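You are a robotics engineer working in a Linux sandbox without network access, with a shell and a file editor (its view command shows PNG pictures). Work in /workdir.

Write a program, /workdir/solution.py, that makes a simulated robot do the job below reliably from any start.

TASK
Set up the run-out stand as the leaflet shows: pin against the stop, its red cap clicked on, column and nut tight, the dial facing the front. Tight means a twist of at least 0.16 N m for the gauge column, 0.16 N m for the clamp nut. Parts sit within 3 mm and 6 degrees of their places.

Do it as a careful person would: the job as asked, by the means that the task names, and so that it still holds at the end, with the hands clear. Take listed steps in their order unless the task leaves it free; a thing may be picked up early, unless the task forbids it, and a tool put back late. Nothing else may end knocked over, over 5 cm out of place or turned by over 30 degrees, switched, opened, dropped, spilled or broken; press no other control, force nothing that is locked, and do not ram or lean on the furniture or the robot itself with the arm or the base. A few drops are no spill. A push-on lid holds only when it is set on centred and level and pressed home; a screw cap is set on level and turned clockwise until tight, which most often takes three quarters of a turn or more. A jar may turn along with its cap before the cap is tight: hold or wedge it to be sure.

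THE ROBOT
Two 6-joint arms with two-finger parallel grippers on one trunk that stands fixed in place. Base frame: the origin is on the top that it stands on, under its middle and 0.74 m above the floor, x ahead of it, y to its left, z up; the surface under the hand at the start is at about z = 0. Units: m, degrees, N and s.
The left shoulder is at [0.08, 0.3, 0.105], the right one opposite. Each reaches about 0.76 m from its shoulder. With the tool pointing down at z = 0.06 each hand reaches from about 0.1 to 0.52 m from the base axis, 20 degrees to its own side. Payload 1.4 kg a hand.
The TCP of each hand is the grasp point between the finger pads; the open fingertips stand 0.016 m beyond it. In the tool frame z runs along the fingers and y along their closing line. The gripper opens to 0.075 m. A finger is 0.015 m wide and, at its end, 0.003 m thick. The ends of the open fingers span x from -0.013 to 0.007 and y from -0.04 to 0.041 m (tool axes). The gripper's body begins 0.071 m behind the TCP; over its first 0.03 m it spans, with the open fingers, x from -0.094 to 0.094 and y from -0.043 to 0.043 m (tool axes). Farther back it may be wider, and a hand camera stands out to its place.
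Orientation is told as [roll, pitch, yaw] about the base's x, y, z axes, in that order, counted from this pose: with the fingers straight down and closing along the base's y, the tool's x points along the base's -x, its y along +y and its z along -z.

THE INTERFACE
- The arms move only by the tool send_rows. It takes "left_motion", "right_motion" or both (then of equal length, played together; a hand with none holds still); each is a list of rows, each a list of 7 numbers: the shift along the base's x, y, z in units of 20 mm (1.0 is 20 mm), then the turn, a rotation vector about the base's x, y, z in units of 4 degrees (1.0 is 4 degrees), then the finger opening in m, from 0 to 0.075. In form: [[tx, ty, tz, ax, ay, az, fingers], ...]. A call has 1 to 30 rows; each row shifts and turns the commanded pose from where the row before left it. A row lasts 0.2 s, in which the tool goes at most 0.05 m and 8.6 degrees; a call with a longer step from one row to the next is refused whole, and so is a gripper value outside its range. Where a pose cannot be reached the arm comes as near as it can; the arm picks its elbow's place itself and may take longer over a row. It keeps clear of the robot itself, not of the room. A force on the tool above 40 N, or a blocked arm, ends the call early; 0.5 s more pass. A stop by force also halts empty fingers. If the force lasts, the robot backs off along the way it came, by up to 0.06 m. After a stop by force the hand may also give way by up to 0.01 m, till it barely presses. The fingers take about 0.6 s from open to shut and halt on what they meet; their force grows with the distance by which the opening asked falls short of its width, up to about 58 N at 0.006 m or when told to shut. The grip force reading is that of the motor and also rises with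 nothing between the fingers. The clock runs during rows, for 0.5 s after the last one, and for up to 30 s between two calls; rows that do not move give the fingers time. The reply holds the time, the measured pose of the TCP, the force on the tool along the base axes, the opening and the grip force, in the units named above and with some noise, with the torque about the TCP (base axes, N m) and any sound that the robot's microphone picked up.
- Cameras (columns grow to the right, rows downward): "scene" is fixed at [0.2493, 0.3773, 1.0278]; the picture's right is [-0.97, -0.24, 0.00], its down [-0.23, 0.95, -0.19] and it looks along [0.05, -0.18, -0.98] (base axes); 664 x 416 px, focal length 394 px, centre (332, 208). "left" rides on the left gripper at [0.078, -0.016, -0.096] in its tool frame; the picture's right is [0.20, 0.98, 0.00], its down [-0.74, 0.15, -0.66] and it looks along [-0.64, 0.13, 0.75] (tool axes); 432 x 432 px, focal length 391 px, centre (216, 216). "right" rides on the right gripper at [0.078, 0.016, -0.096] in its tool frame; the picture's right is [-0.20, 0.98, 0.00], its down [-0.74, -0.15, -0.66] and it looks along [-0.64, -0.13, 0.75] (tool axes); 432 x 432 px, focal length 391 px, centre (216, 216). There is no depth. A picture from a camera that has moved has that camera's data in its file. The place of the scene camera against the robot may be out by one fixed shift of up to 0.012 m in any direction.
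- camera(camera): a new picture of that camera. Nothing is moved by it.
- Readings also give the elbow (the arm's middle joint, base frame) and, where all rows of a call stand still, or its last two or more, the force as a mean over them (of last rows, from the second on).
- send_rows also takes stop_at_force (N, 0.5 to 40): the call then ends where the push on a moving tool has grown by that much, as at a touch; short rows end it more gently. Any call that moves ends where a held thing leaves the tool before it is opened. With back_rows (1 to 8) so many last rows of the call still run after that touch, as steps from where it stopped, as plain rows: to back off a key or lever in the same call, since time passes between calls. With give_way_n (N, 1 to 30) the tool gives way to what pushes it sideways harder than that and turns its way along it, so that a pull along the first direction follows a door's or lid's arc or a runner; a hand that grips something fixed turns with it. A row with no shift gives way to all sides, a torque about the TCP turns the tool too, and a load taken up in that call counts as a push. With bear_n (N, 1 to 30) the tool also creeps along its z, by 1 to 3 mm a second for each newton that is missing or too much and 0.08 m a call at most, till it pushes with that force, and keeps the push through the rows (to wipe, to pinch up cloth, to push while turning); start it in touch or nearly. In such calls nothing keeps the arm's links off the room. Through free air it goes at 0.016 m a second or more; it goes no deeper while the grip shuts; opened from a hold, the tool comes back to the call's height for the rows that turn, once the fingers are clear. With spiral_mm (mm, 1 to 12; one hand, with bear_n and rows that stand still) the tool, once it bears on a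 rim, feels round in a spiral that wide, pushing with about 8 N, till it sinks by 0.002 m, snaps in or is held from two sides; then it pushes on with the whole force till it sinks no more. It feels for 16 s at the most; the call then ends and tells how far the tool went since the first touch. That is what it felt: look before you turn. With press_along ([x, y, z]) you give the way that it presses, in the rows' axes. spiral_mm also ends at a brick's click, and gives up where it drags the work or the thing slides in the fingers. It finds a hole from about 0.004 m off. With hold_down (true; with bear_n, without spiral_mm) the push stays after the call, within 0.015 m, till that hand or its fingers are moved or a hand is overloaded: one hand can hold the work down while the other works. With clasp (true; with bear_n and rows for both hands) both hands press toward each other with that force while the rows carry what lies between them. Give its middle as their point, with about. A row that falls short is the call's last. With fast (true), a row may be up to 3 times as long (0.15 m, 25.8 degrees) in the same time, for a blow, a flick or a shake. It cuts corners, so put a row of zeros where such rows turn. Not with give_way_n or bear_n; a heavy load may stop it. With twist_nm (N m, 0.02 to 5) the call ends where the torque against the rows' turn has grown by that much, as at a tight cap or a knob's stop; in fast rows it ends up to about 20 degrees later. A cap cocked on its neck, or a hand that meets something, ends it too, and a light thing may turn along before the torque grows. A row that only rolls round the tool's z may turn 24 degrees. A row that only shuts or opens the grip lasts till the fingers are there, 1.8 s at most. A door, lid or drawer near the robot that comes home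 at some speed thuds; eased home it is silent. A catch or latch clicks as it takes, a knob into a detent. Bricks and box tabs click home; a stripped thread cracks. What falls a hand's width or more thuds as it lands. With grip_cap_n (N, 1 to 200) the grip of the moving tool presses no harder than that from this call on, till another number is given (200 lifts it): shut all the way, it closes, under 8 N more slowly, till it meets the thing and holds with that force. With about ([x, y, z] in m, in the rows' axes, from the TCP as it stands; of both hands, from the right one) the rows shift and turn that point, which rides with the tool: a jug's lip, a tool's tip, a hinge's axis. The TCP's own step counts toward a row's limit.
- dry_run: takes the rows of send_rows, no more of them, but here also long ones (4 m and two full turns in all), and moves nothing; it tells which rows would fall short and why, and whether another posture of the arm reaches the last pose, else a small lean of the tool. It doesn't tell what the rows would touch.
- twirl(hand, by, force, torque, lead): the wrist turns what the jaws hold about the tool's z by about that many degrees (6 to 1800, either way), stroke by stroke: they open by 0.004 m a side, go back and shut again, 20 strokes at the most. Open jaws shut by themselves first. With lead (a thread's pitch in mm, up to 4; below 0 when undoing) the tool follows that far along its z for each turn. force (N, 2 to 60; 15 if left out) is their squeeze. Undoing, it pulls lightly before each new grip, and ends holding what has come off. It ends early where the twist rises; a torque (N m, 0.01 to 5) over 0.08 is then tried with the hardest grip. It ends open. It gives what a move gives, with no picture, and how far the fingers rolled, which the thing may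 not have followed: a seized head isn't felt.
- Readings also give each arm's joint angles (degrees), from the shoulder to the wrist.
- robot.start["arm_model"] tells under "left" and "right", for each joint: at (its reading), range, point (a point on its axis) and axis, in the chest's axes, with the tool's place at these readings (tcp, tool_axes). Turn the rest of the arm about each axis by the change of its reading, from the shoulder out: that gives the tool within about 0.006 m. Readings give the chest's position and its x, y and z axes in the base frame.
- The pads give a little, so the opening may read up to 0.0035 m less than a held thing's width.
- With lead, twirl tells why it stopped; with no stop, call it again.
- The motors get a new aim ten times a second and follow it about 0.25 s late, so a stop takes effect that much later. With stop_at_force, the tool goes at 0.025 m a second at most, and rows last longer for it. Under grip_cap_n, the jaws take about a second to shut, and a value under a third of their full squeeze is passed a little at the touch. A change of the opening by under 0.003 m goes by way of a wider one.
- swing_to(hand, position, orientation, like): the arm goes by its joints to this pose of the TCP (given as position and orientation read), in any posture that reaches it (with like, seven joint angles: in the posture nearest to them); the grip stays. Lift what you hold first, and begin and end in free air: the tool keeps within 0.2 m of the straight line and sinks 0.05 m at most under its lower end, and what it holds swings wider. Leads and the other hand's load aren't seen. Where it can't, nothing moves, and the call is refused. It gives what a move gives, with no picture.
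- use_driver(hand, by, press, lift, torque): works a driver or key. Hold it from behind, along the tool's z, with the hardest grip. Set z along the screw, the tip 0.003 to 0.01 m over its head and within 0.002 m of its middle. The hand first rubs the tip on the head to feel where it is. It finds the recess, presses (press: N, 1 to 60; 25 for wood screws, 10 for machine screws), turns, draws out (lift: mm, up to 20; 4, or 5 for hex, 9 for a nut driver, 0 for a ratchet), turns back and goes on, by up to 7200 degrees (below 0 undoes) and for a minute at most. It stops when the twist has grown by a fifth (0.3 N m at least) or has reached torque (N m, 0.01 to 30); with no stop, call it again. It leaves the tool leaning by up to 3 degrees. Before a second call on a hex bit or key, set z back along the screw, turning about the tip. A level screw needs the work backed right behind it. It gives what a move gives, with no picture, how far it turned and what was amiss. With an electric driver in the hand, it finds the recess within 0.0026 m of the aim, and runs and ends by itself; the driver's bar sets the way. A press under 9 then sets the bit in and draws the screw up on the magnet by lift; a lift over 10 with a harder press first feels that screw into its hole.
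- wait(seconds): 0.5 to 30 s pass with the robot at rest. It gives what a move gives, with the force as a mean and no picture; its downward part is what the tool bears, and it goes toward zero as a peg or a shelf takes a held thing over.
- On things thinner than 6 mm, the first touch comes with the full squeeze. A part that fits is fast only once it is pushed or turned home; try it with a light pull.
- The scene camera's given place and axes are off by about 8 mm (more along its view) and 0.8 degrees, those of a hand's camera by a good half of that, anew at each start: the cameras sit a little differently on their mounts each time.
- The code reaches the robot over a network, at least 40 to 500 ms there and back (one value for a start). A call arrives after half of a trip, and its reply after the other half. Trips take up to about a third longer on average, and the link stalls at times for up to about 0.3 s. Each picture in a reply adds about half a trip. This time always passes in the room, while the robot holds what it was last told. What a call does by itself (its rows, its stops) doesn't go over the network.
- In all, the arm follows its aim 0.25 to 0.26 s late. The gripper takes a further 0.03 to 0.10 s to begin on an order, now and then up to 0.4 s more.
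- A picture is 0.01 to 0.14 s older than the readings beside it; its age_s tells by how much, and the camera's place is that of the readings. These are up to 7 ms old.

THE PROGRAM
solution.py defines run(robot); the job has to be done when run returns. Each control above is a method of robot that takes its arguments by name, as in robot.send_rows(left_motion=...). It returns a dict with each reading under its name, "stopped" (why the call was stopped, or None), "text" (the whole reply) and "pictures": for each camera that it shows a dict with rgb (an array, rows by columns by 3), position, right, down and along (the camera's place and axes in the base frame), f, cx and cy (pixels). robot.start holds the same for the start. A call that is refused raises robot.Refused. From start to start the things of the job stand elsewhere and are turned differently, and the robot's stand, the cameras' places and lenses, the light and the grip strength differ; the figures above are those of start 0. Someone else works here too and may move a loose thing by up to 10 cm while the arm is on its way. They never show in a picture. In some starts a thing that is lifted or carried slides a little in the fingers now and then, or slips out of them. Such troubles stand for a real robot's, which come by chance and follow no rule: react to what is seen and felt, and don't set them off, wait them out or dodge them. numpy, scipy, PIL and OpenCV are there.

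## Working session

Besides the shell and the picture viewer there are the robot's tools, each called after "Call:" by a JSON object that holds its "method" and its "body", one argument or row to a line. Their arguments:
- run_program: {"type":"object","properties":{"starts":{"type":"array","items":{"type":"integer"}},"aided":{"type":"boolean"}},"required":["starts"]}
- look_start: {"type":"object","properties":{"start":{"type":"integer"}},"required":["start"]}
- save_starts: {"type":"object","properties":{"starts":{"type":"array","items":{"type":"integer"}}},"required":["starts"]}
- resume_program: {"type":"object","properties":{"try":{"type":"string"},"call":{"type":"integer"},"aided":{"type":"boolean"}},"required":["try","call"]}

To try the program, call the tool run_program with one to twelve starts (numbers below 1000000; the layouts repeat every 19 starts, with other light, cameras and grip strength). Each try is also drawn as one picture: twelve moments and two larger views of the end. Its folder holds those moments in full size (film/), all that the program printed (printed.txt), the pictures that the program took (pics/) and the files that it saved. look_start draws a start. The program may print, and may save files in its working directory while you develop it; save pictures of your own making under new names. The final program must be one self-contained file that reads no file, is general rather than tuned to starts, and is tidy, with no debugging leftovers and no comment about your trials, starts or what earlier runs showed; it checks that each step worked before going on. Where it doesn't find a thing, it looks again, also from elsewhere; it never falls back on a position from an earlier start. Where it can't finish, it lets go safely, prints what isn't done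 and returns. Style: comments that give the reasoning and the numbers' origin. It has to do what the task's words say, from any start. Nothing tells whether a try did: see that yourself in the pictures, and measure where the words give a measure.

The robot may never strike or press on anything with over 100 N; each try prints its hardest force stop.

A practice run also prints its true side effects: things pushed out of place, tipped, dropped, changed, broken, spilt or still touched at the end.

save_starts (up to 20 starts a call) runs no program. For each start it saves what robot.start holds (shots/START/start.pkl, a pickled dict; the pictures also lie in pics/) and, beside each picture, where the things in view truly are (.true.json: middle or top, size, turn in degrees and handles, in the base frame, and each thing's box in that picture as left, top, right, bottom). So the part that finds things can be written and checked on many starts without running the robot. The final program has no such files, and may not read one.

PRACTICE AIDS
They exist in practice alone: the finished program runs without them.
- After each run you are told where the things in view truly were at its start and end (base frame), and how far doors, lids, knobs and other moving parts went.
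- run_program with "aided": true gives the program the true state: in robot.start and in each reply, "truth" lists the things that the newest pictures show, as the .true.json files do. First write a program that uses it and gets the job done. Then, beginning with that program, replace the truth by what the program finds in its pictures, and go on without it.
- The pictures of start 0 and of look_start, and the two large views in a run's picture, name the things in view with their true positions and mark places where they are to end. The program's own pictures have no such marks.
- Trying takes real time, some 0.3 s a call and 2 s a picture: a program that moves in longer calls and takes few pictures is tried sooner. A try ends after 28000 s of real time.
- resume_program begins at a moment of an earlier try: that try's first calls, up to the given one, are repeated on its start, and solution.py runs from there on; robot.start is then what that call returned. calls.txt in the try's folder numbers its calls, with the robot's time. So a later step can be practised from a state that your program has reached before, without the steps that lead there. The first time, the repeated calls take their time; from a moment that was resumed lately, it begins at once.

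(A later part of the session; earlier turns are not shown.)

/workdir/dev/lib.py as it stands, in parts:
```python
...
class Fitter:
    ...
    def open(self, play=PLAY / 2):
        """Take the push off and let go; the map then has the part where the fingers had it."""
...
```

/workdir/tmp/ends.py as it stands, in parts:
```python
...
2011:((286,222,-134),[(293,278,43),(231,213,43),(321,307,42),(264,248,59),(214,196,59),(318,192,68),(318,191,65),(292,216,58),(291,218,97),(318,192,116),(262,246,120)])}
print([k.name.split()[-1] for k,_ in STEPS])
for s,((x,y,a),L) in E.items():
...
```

View /workdir/runs/049_start2020/film.png

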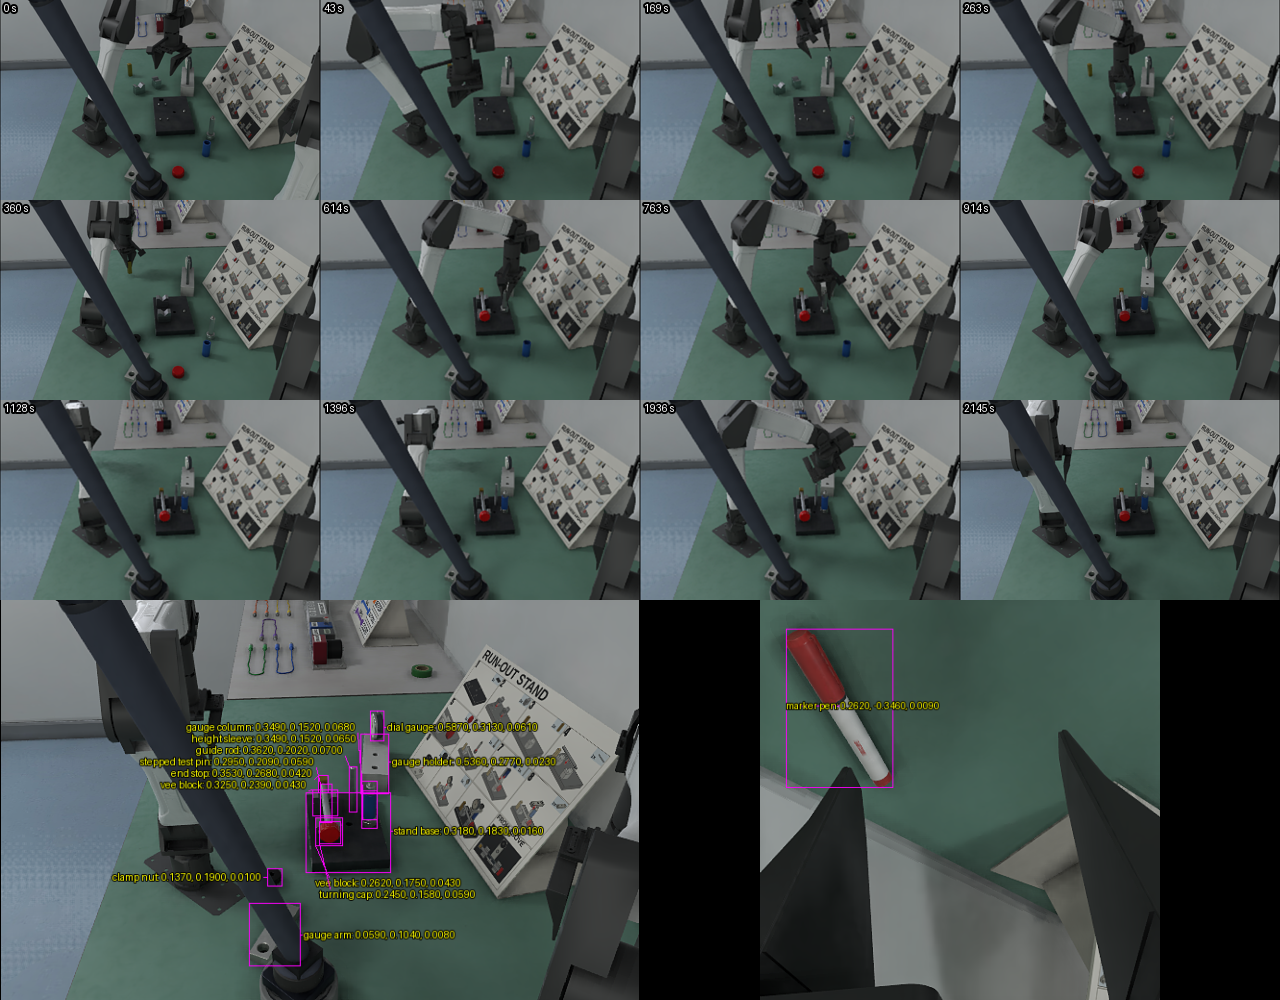

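View /workdir/runs/049_start2023/film.png

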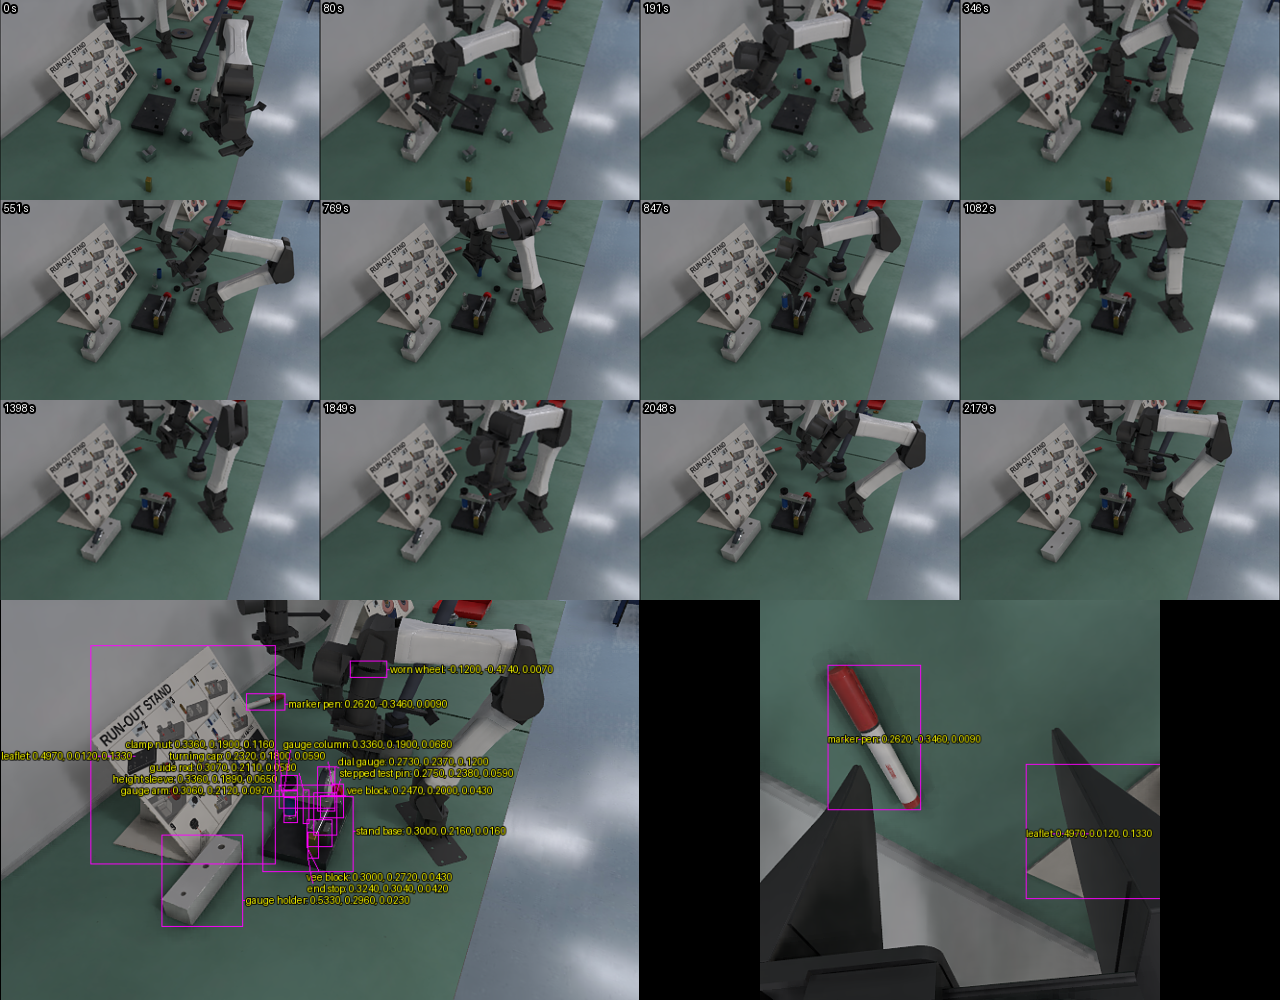

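```bash
cd /workdir/tmp; python - <<'EOF'
import re
s=open('ends.py').read()
new='''E={2012:((366,150,-131),[(370,206,43),(311,139,43),(397,236,42),(342,174,59),(295,120,59),(399,121,68),(400,121,65),(373,145,58),(371,146,97),(399,121,116),(341,173,120)]),
2013:((341,173,-156),[(369,222,43),(286,186,43),(405,238,42),(329,205,59),(263,176,59),(359,133,68),(359,133,65),(344,165,58),(344,167,97),(359,133,116),(327,204,120)]),
2014:((325,173,-108),[(307,227,43),(279,141,43),(319,264,42),(293,186,59),(271,117,59),(367,160,68),(367,159,65),(333,171,58),(331,172,97),(367,160,116),(293,185,120)]),
2015:((304,226,-132),[(309,282,43),(249,215,43),(336,312,42),(281,250,59),(233,197,59),(337,196,68),(337,196,65),(310,220,58),(309,222,97),(337,196,116),(279,249,120)]),
2016:((321,173,-112),[(306,228,43),(272,144,43),(320,265,42),(290,188,59),(263,121,59),(361,157,68),(362,157,65),(328,170,58),(326,171,97),(361,157,116),(288,186,120)]),
2017:((289,195,-125),[(287,251,43),(235,178,43),(310,284,42),(262,216,59),(221,158,59),(325,169,68),(325,169,65),(295,190,58),(294,191,97),(325,169,116),(262,215,120)]),
2018:((321,165,-128),[(323,222,43),(267,151,43),(347,253,42),(296,188,59),(252,131,59),(356,138,68),(356,138,65),(328,160,58),(326,161,97),(356,138,116),(293,186,120)]),
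2019:((290,202,-147),[(309,255,43),(234,205,43),(343,277,42),(274,231,59),(214,192,59),(314,165,68),(315,165,65),(295,195,58),(294,197,97),(314,165,116),(273,231,120)]),
2020:((318,183,-135),[(325,239,43),(262,175,43),(353,268,42),(295,209,59),(245,158,59),(349,152,68),(349,152,65),(362,202,70),None,None,None]),
2021:((355,121,-148),[(375,174,43),(299,126,43),(409,195,42),(339,151,59),(278,113,59),(378,84,68),(378,84,65),(359,114,58),(358,116,97),(378,84,116),(337,150,120)]),
2022:((286,224,-164),[(320,269,43),(234,244,43),(359,280,42),(279,257,59),(211,238,59),(298,181,68),(298,181,65),(288,216,58),(288,218,97),(298,181,116),(277,257,120)]),
2023:((300,216,-126),[(300,272,43),(247,200,43),(324,304,42),(275,238,59),(232,180,59),(336,190,68),(336,189,65),(307,211,58),(306,212,97),(336,190,116),(273,237,120)])}
'''
i=s.index('E={'); j=s.index('print([k.name')
open('ends2.py','w').write(s[:i]+new+s[j:])
EOF
timeout 100 python ends2.py; cd ..; for s in 2012 2013 2014 2015 2016 2017 2018 2019 2020 2021 2022 2023; do echo -n "$s: "; grep -c -i -E "click|snap" runs/049_start$s/calls.txt; done; head -3 runs/049_start2015/calls.txt; grep -n -i -E "stop|force" runs/049_start2015/calls.txt | grep -v stop_at_force | head
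```

```text
['block', 'block', 'stop', 'pin', 'cap', 'column', 'sleeve', 'rod', 'arm', 'nut', 'gauge']
2012 [0.5, 1.1, 0.5, 0.4, 0.4, 1.3, 0.8, 0.8, 0.6, 0.7, 1.0] pin x [-0.1 -0.4 -0.1] cap-pin 71.6
2013 [0.6, 0.9, 0.3, 0.7, 1.4, 1.3, 0.9, 0.5, 0.7, 0.7, 0.4] pin x [ 0.2 -0.6 -0.1] cap-pin 72.1
2014 [0.9, 0.7, 0.6, 1.0, 1.0, 1.4, 0.8, 0.6, 1.2, 0.9, 1.6] pin x [-0.2 -1.  -0.1] cap-pin 72.4
2015 [0.5, 0.4, 0.3, 0.4, 0.2, 1.1, 0.7, 0.4, 0.7, 0.3, 0.5] pin x [-0.2  0.3 -0.1] cap-pin 71.5
2016 [1.1, 1.1, 1.9, 0.9, 1.2, 1.8, 1.0, 0.9, 1.2, 1.4, 1.8] pin x [-0.  -0.9 -0.1] cap-pin 72.2
2017 [0.6, 1.1, 0.4, 0.9, 1.0, 1.3, 0.9, 1.0, 0.7, 0.7, 0.9] pin x [ 0.5 -0.7 -0.1] cap-pin 71.0
2018 [1.1, 1.0, 0.2, 0.6, 0.2, 1.2, 0.8, 0.4, 0.6, 0.5, 1.5] pin x [-0.5 -0.4 -0.1] cap-pin 72.0
2019 [0.8, 0.7, 0.5, 0.5, 0.5, 1.2, 1.1, 0.4, 0.8, 0.5, 1.6] pin x [-0.1  0.5 -0.1] cap-pin 71.6
2020 [1.3, 0.6, 1.9, 1.2, 0.5, 1.3, 0.9, 47.0, None, None, None] pin x [ 0.1 -1.1 -0.1] cap-pin 71.4
2021 [0.9, 0.6, 0.7, 0.4, 0.7, 1.4, 1.1, 0.5, 0.9, 1.0, 0.5] pin x [-0.1 -0.4 -0.1] cap-pin 71.9
2022 [0.6, 0.7, 0.5, 0.2, 1.1, 1.2, 0.7, 0.4, 0.6, 0.4, 0.7] pin x [-0.1 -0.2 -0.1] cap-pin 70.6
2023 [0.7, 1.1, 1.2, 0.9, 0.4, 1.1, 1.1, 0.1, 0.9, 0.3, 1.2] pin x [-0.9  0.3 -0.1] cap-pin 72.2
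2012: 0
2013: 0
2014: 0
2015: 0
2016: 0
2017: 0
2018: 0
2019: 0
2020: 0
2021: 0
2022: 0
2023: 0
1 4.1 s send_rows
2 7.2 s send_rows
3 7.5 s camera
```

```bash
cd /workdir; grep -n "not to be found" solution.py; n=$(grep -n "not to be found" solution.py | head -1 | cut -d: -f1); sed -n "$((n-75)),$((n+12))p" solution.py; grep -n -E "open\(|pickle|print\(|import " solution.py
```

```text
1896:                raise Setback('the %s is not to be found' % thing.kind.name)
        for view, thing in itertools.product(views, bench.loose(LEAFLET)):
            bench.sight(view, thing)
        # Large things go first, so that small ones are not taken for their corners.
        kinds = [HOLDER, STOP, SLEEVE, CAP, ARM, VEE, VEE, COLUMN, NUT, PIN, DIAL, ROD] + [LEAFLET] * (not bench.loose(LEAFLET))
        missing = [Thing(kind) for kind in kinds]
        missing = [thing for thing in missing if thing.kind in HOLES or not self.upright(thing, views, bench.SURE)]
        for holder in bench.poses(HOLDER):
            views += filter(None, [bench.inspect(holder[:3, 3] + 0.08 * Z, heading, 55, 0.27) for heading in (-35, 35)])
        missing = [thing for thing in missing if thing.kind not in HOLES or not self.upright(thing, views, bench.GOOD - 0.05)]
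        for posture in self.CLOSE, self.FAR:
            if missing:
                more = self.sweep(posture)
                missing = [thing for thing in missing if not self.upright(thing, more, bench.SURE)]
                views += more
        missing = [thing for thing in missing if not self.upright(thing, views, bench.GOOD)]
        for thing in missing:
            if thing.kind is not LEAFLET and not self.anyhow(thing, views, hand.arm.foot, self.REACH, bench.GOOD):
                self.again(thing, bench.pose(bench.plate))
        bench.unsure = Shape()
        self.calibrate(scene)
        self.note_spots(views)
        return True

    def calibrate(self, scene):
        """See the plate from seven sides, which tells the errors of all joints apart; then place the scene camera."""
        bench = self.bench
        for heading, slant, distance, y in ((0, 35, 0.26, 0), (70, 35, 0.22, 0), (60, 55, 0.16, 20), (0, 10, 0.2, 0),
                                            (0, 60, 0.18, -33), (-60, 55, 0.16, 20), (-90, 35, 0.2, 0)):
            view = bench.inspect(apply(bench.pose(bench.plate), MM * np.array([0, y, SEAT])), heading, slant, distance)
            if view and not bench.sight(view, bench.plate):
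                self.again(bench.plate, bench.pose(bench.plate))
                scene = bench.scene()
        # The arm's model is tied to where its tool is read at the start, so the error there shifts the map against the mast.
        start = read_pose(self.hand.robot.start, self.hand.side)
        bench.body = robot_body([self.hand, bench.idle], [bench.idle], (self.survey.tool(self.hand.arm.solve(start)) - start)[0, 3])
        eye, plate = camera_pose(scene.picture), bench.pose(bench.plate)
        match = scene.match(PLATE.shape, inv(eye) @ plate, doubt([20, 20, 10], [0.6, 0.6, 2]), bench.solids([bench.plate], eye))
        if match and match.score > bench.SURE:
            bench.scene_eye = plate @ inv(match.pose)

    def check_holder(self):
        """The holder stands loose, so a mishap may have moved it; its mere colour shows only a large shift."""
        bench = self.bench
        for holder in bench.loose(HOLDER):
            view = bench.inspect(apply(bench.pose(holder), HOLDER.middle), 0, 30, 0.3)
            if view and not bench.sight(view, holder, bench.SURE):
                self.again(holder, bench.pose(holder))

    def again(self, thing, last, hints=()):
        """Find a thing that has been moved or has fallen: first round its last pose, then everywhere."""
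        bench, near, views = self.bench, last[:3, 3] * [1, 1, 0], []
        riders = {other: inv(last) @ bench.pose(other) for other in bench.things
                  if thing.kind is HOLDER and other.kind in HOLES and bench.sunk(other)}
        riders.update({other: other.seat for other in bench.fitted() if thing is bench.plate})
        tall = max(corners[:, 2].max() for corners in thing.kind.shape.corners) if thing.kind not in HOLES else 0.03
        bench.unsure = Shape().lathe([(130, 0, 0), (130, tall / MM, 0)], near / MM)
        bench.things = [other for other in bench.things if other is not thing and other not in riders]
        for other, pose in riders.items():
            bench.unsure.fill(other.kind.shape, last @ pose)
        hints = [(pose, doubt(2.5, 3)) for pose in hints]

        def found():
            for sides in (-30, 30), (-80, 80, 0):
                views.extend(filter(None, [bench.inspect(near + 0.02 * Z, side, 35 if side else 10, 0.28) for side in sides]))
                if self.anyhow(thing, views, near, 0.17, bench.SURE, hints):
                    return True
            if self.anyhow(thing, views, near, 0.17, bench.SURE, lean=8):
                return True
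            if thing.kind.grips and self.anyhow(thing, views[:3], near, 0.09, bench.SURE, lean=7, stances=thing.kind.leans):
                return True
            views.extend(self.sweep(self.CLOSE) + self.sweep(self.NEAR) + self.sweep(self.FAR))
            return self.anyhow(thing, views, self.hand.arm.foot, self.REACH, bench.GOOD, hints, 5)

        try:
            if not found():
                raise Setback('the %s is not to be found' % thing.kind.name)
        finally:
            bench.things += riders
            bench.unsure = Shape()
        for other, pose in riders.items():
            if other.seat is None:
                self.choose(other, lambda _, other=other: self.in_holder(other), views, bench.FAINT)


# ---------------------------------------------------------------- picking up and fitting

BACK = at(0, 0, -45)        # from here the camera sees a part just beyond the fingertips
PLAY = 0.02                 # how much wider than a part the fingers come to it
8:import contextlib
9:import copy
10:import functools
11:import itertools
12:from collections import namedtuple
14:import cv2
15:import numpy as np
16:from scipy.sparse import coo_matrix
17:from scipy.sparse.csgraph import dijkstra
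18:from scipy.spatial import ConvexHull
19:from scipy.spatial.transform import Rotation
2134:    def open(self, play=PLAY / 2):
2150:                self.open()
2273:        self.open()
2444:                    self.open(0.014)
2456:                print('%s: tight with %.2f N m after %.1f turns' % (thing.kind.name, twist, total / 360))
2461:        self.open()
2536:        self.open()
2604:                self.open()
2676:                    print('%s: %.80s' % (kind.name, trouble))
2741:                print(setback)
2750:        print(setback)
2755:    print('Not in place: ' + ', '.join(undone) if undone else 'The stand is set up.')
```

View /workdir/runs/049_start2015/film.png

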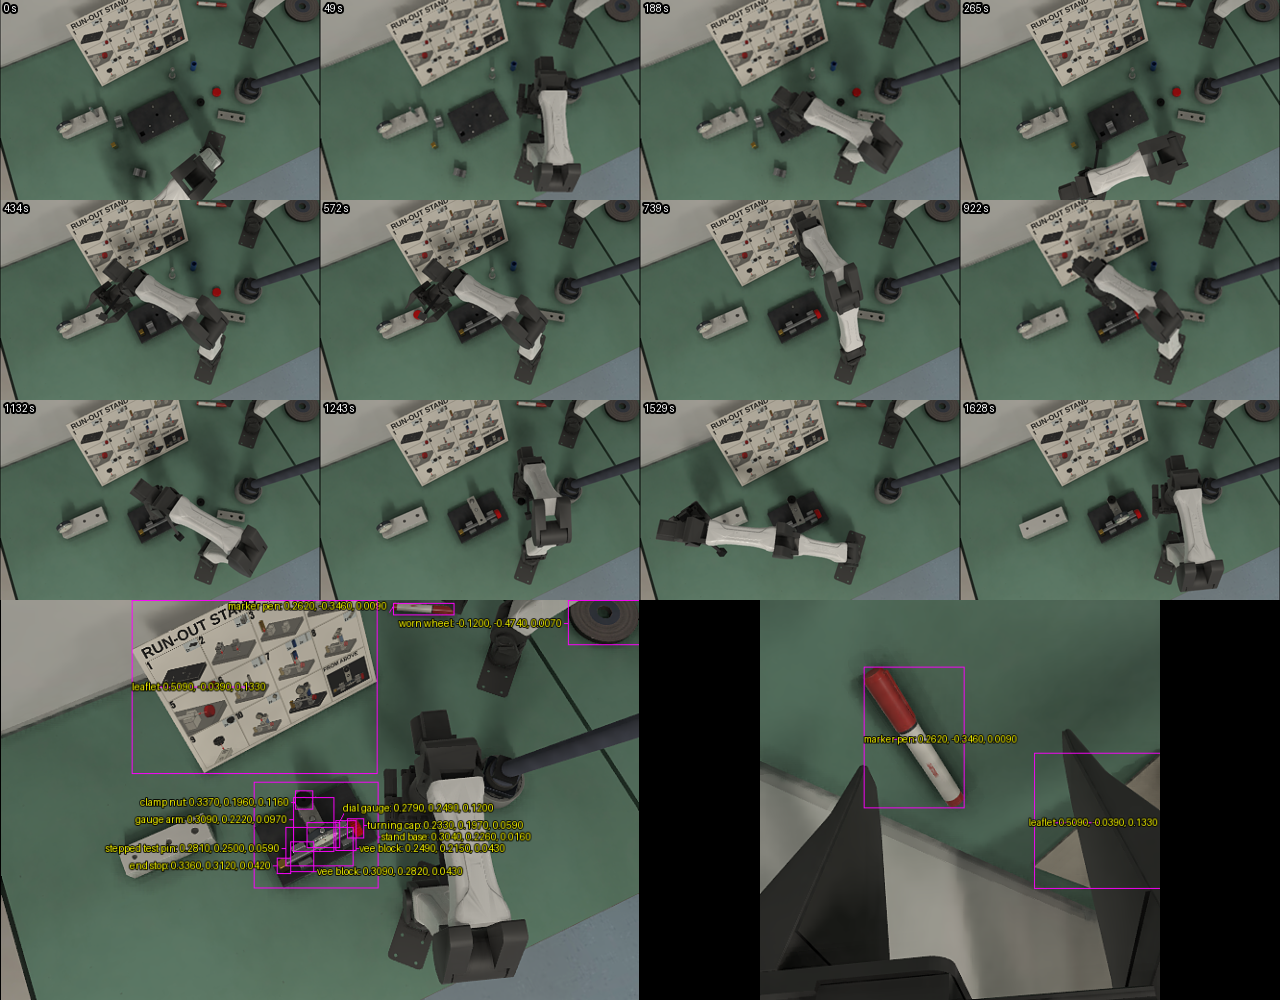

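```bash
cd /workdir; grep -n -i -E "trial|earlier run|start [0-9]|starts|TODO|debug|practice" solution.py; cmp solution.py runs/049_start2023/solution.py && echo "solution.py is the version that was run"
```

```text
859:    def _starts(self, pose, trace, covariance, count):
873:        starts = []
874:        while len(starts) < count and scores.max() > -1:
876:            starts.append(nudge(pose, steps[best]))
878:        return starts, sigmas[2]
886:        starts, sigma = self._starts(expected, trace, covariance, tries)
889:        for pose, first in [(pose, 2) for pose in starts] + [(starts[0], 0)] * int(sigma > 8 and np.ptp(trace[0], axis=0).max() > 0.12):
947:            short = [key for key in self.reply if key.startswith(self.side + ' hand')]
solution.py is the version that was run
```

```bash
cd /workdir; sed -n 2625,2735p solution.py
```

```text
        feet, known = np.array([hand.arm.foot for hand in self.hands]), robot_body(self.hands, self.hands)
        scene = View(self.robot.camera(camera='scene')['pictures']['scene'])
        leaflet, middle = in_scene(scene, LEAFLET, known, feet), np.array([0.3, 0, 0])
        if leaflet is not None:
            known.fill(LEAFLET.shape, leaflet).fill(WALL, leaflet)
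            middle = apply(leaflet, -0.29 * Y)      # the work lies in front of it
        plate = in_scene(scene, PLATE, known, feet)
        middle = middle if plate is None else plate[:3, 3]
        for hand in sorted(self.hands, key=lambda hand: np.linalg.norm(hand.arm.foot - middle)):
            self.bench = Bench(hand, self.hands[hand is self.hands[0]])
            self.finder, self.fitter = Finder(self.bench, middle), Fitter(self.bench)
            if leaflet is not None:
                self.bench.enter(Thing(LEAFLET), leaflet, doubt([20, 20, 0.5], [0.3, 0.3, 2]))
            if self.finder.first():
                return
        raise Setback('no base plate is to be seen within reach')

    def recover(self, trouble, thing, seat, attempt):
        """Get the hand clear and the map right; where trouble comes again, the part gets a shove or a new grip."""
        bench, hand, fitter = self.bench, self.bench.hand, self.fitter
        lost, hints = getattr(trouble, 'thing', None), []
        if isinstance(trouble, Dropped):
            lost, width, hand.width = bench.held, hand.width, None
            hints = [bench.survey.poses[lost.key]]
            bench.enter(lost, bench.pose(lost), doubt(5, 5))
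            bench.held = None
            hand.grip(width + PLAY / 2)
        elif lost in bench.things:
            bench.phantoms.append((lost, bench.pose(lost)))
        fitter.withdraw()
        if isinstance(trouble, Cornered) and attempt > 1:
            lost = trouble.cornered
            if not fitter.shove(lost):      # out of all reach, it may well be something else that was taken for it
                bench.phantoms.append((lost, bench.pose(lost)))
        if lost:
            if lost.kind.grips:
                self.finder.check_holder()
            self.finder.again(lost, bench.pose(lost), hints + [bench.pose(bench.plate) @ seat] * (lost is thing))
            fitter.looked_for = lost
        elif bench.held and attempt % 2 == 0:
            fitter.put_away(seat)

    def step(self, number, trouble=None):
        (kind, seat), bench = STEPS[number], self.bench
        if number not in self.parts:
            goal = apply(bench.pose(bench.plate), seat[:3, 3])
            self.parts[number] = min(bench.loose(kind), key=lambda thing: np.linalg.norm(bench.pose(thing)[:3, 3] - goal))
        thing, bench.hand.barred = self.parts[number], []
        for attempt in range(self.TRIES):
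            try:
                if trouble:
                    print('%s: %.80s' % (kind.name, trouble))
                    self.recover(trouble, thing, seat, attempt)
                    if not bench.held and not isinstance(trouble, (Missing, Cornered)):     # the mishap may have upset other parts
                        self.check(number)
                if thing not in bench.things:
                    raise Missing(thing)
                self.fitter.fit(thing, seat)
                return attempt == 0
            except Setback as setback:
                trouble = setback
            except (np.linalg.LinAlgError, cv2.error):
                trouble = Setback('a picture could not be made sense of')
            if isinstance(trouble, Cornered) and alike(kind, bench.pose(thing), bench.pose(bench.plate) @ seat, 0.008):
                thing.seat = seat       # it is built in, and a shove would upset the rest
                self.askew.add(number)
                return False
        raise GivenUp('gave up on the ' + kind.name)

    def check(self, steps):
        """Look the stand over from both sides, and fit anew what has left its place since one of the first steps.

        True if nothing had to be touched.
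        """
        bench, fitter, untouched = self.bench, self.fitter, True
        # What is screwed on, or has the column through it, cannot be knocked off.
        doubtful = {number: self.parts[number] for number in range(steps)
                    if STEPS[number][0] in (VEE, STOP, PIN, CAP, DIAL) and number not in self.askew}
        for heading in -45, 45:
            view = doubtful and bench.inspect(apply(bench.pose(bench.plate), 0.07 * Z), heading, 50, 0.28)
            for number, thing in list(doubtful.items()) if view else ():
                # The cap gets a closer look, as it shows best whether the pin still lies against the stop.
                if thing.kind is not CAP and fitter.measure(view, thing, STEPS[number][1])[1] < give(thing.kind):
                    del doubtful[number]
        for number, thing in doubtful.items():
            try:
                untouched &= fitter.confirm(thing, STEPS[number][1])
            except Setback as setback:
                untouched = False
                self.step(number, setback)
        if steps < len(STEPS):
            self.finder.check_holder()
        return untouched

    def work(self):
        self.begin()
        for number in range(len(STEPS)):
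            if not self.step(number) and number < len(STEPS) - 1:       # a part that fell may have hit another
                self.check(number + 1)
        for _ in range(3):      # the dial rests on the pin, so putting one right may shift the other
            if self.check(len(STEPS)):
                break

    def finish(self):
        """Put down what the hand still holds, and draw it clear."""
        bench = self.bench
        for _ in range(4 if bench else 0):
            try:
                self.fitter.withdraw()
                if bench.held:
                    self.fitter.set_down(bench.rests(bench.held))
```

View /workdir/runs/049_start2018/film.png

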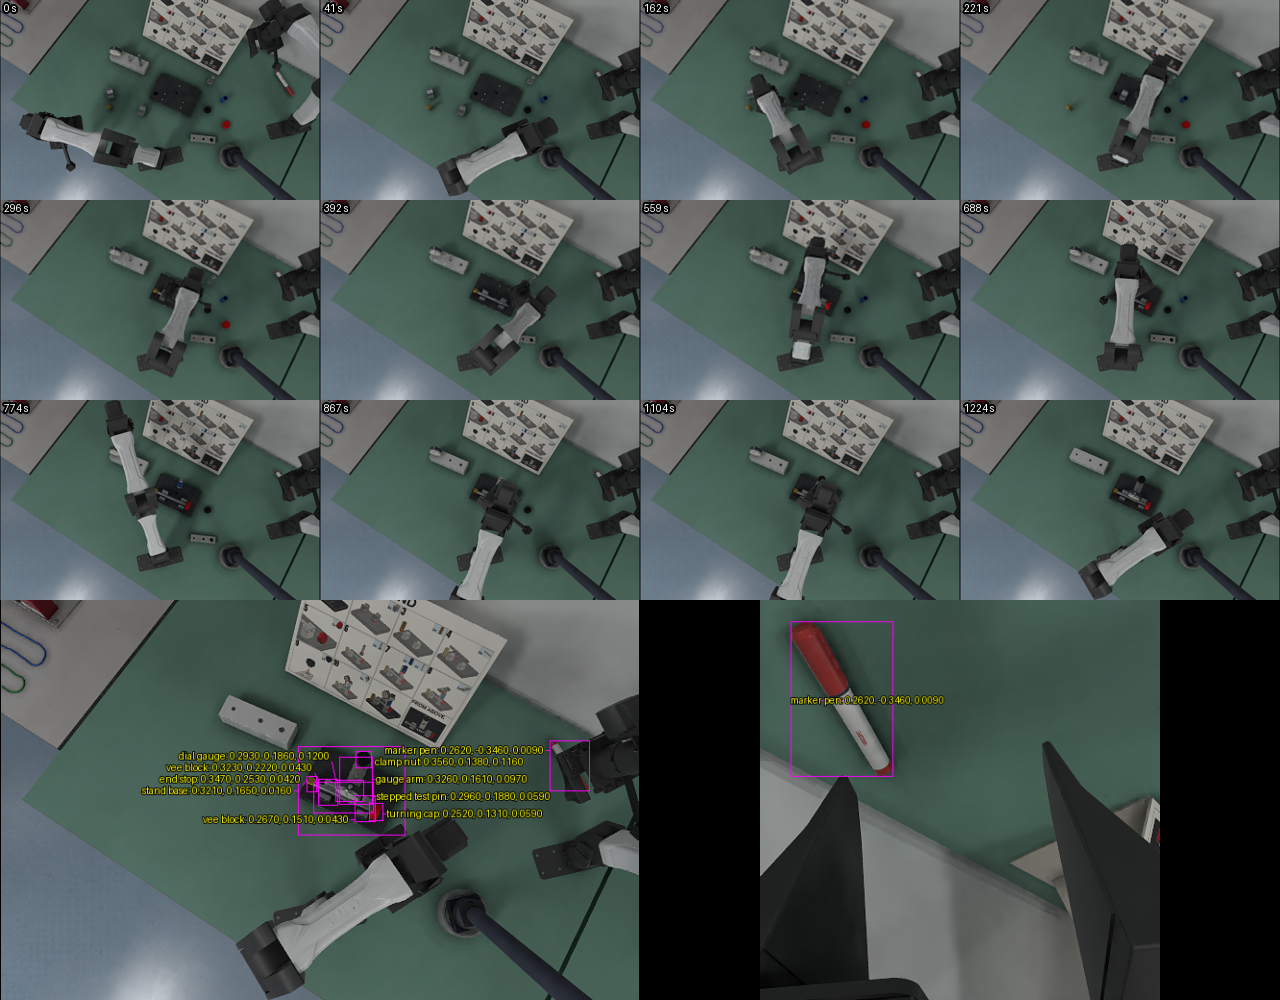

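```bash
cd /workdir; ls runs/049_start2015/film; cmp solution.py runs/049_start2023/solution.py && echo same; grep -n -A22 "def put_away" solution.py; grep -n -A14 "def rests" solution.py
```

```text
00_0s.png
01_49s.png
02_188s.png
03_265s.png
04_434s.png
05_572s.png
06_739s.png
07_922s.png
08_1132s.png
09_1243s.png
10_1529s.png
11_1628s.png
same
2542:    def put_away(self, seat):
2543-        """Lay the held part down where it can be taken anew."""
2544-        thing = self.bench.held
2545-        planner = Planner(self.bench, thing, thing.kind.grips)
2546-        self.set_down(planner.rests(planner.setting(self.goal(thing.kind, seat)), False)[0])
2547-
2548-    def take(self, thing, goal):
2549-        """Get a part into the hand, with a grip that serves at its place; False if it was finished where it sat."""
2550-        bench, hand, kind = self.bench, self.hand, thing.kind
2551-        for _ in range(6):
2552-            start, away = Place(bench.pose(thing), Z, bench.sunk(thing)), difference(goal.pose, bench.pose(thing))[:3]
2553-            along = away @ goal.way
2554-            partly_in = np.linalg.norm(away - along * goal.way) < 0.012 and -0.006 < along < goal.depth + 0.004
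2555-            if partly_in:
2556-                start = Place(start.pose, goal.way, goal.depth - along)
2557-            rests, picks = Planner(bench, thing, kind.grips).first_leg(start, goal)
2558-            self.grasp(thing, picks, (start.depth + HOVER) * start.way)
2559-            if partly_in and kind in SCREWED and self.on_thread():
2560-                self.screw(frame(about(Z, bearing(bench.pose(thing)[:3, 0])), [*bench.pose(thing)[:2, 3], goal.pose[2, 3]]))
2561-                return False
2562-            if partly_in and kind is DIAL and along < 0.003 and alike(kind, start.pose, goal.pose, 0.022):
2563-                self.centre(goal.pose @ inv(bench.hold))
2564-                return False
1427:    def rests(self, thing):
1428-        """Places where a part can lie while the hand takes a new grip."""
1429-        kind, obstacles, spots, places = thing.kind, self.obstacles([thing]), self.free_spots(thing), []
1430-        if kind in (CAP, NUT):      # from a higher place the hand can take a low part from the side
1431-            spots += [apply(holder, MM * np.array([x, 0, HOLDER_TOP])) for holder in self.poses(HOLDER) for x in (-62, -27, 35, 62)]
1432-            spots += [apply(self.pose(self.plate), MM * np.array([x, 35, SEAT])) for x in (-72, 72)]
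1433-        for stance, period in kind.stances[kind in HOLES:]:     # those from the holder cannot stand by themselves
1434-            for spot, heading in itertools.product(spots, np.arange(0, period, 30)):
1435-                pose = frame(about(Z, heading), spot) @ stance
1436-                points = apply(pose, np.concatenate(kind.shape.corners))
1437-                points[:, 2] = np.maximum(points[:, 2], spot[2] + 0.009)
1438-                rolls = len(kind.turns) >= ROUND and abs(stance[2, 2]) < 0.9
1439-                if obstacles.distance(points).min() > 0.007 and not (rolls and spot[2] > 0):
1440-                    places.append(Place(pose, cost=9 * rolls))
1441-        if kind is DIAL:            # in the gauge arm it can stand facing any way
--
1981:    def rests(self, setting, loosely):
1982-        """The rests from which the part can get to its place, each at the cost of that.
1983-
1984-        With them come the costs of each grip for the next leg. Loosely counts on more than the exact rests.
1985-        """
1986-        rests = self.bench.rests(self.thing)
1987-        holds = np.array([self.access(rest, PLAY).min(1) for rest in rests]).reshape(len(rests), len(self.grips))
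1988-        takes, puts = holds + 0.5 * self.liking + self.REGRIP, holds + np.array([rest.cost for rest in rests])[:, None]
1989-        onward, eased = (takes + setting).min(1), set()
1990-        for _ in range(5):      # rests from which the place is reached in one leg, in two, and so on
1991-            for i in [i for i in np.argsort(onward + 50 * np.isin(range(len(rests)), list(eased))) if onward[i] < np.inf][:14 * loosely]:
1992-                if i not in eased:
1993-                    puts[i] = np.min([self.access(place, PLAY / 2).min(1) + place.cost for place in self.releases(rests[i])], 0)
1994-                    eased.add(i)
1995-            leg = (puts + onward[:, None]).min(0, initial=np.inf)
```

View /workdir/runs/049_start2015/film/05_572s.png

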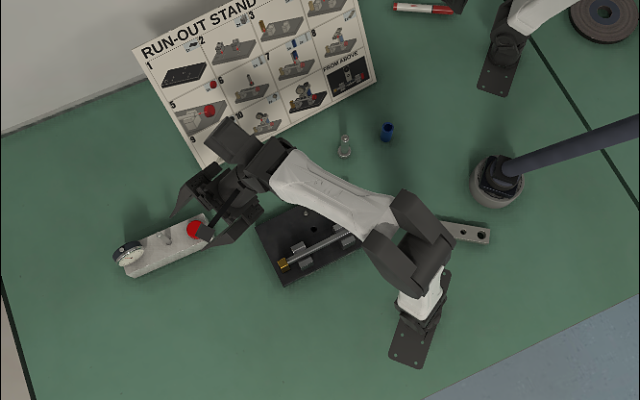

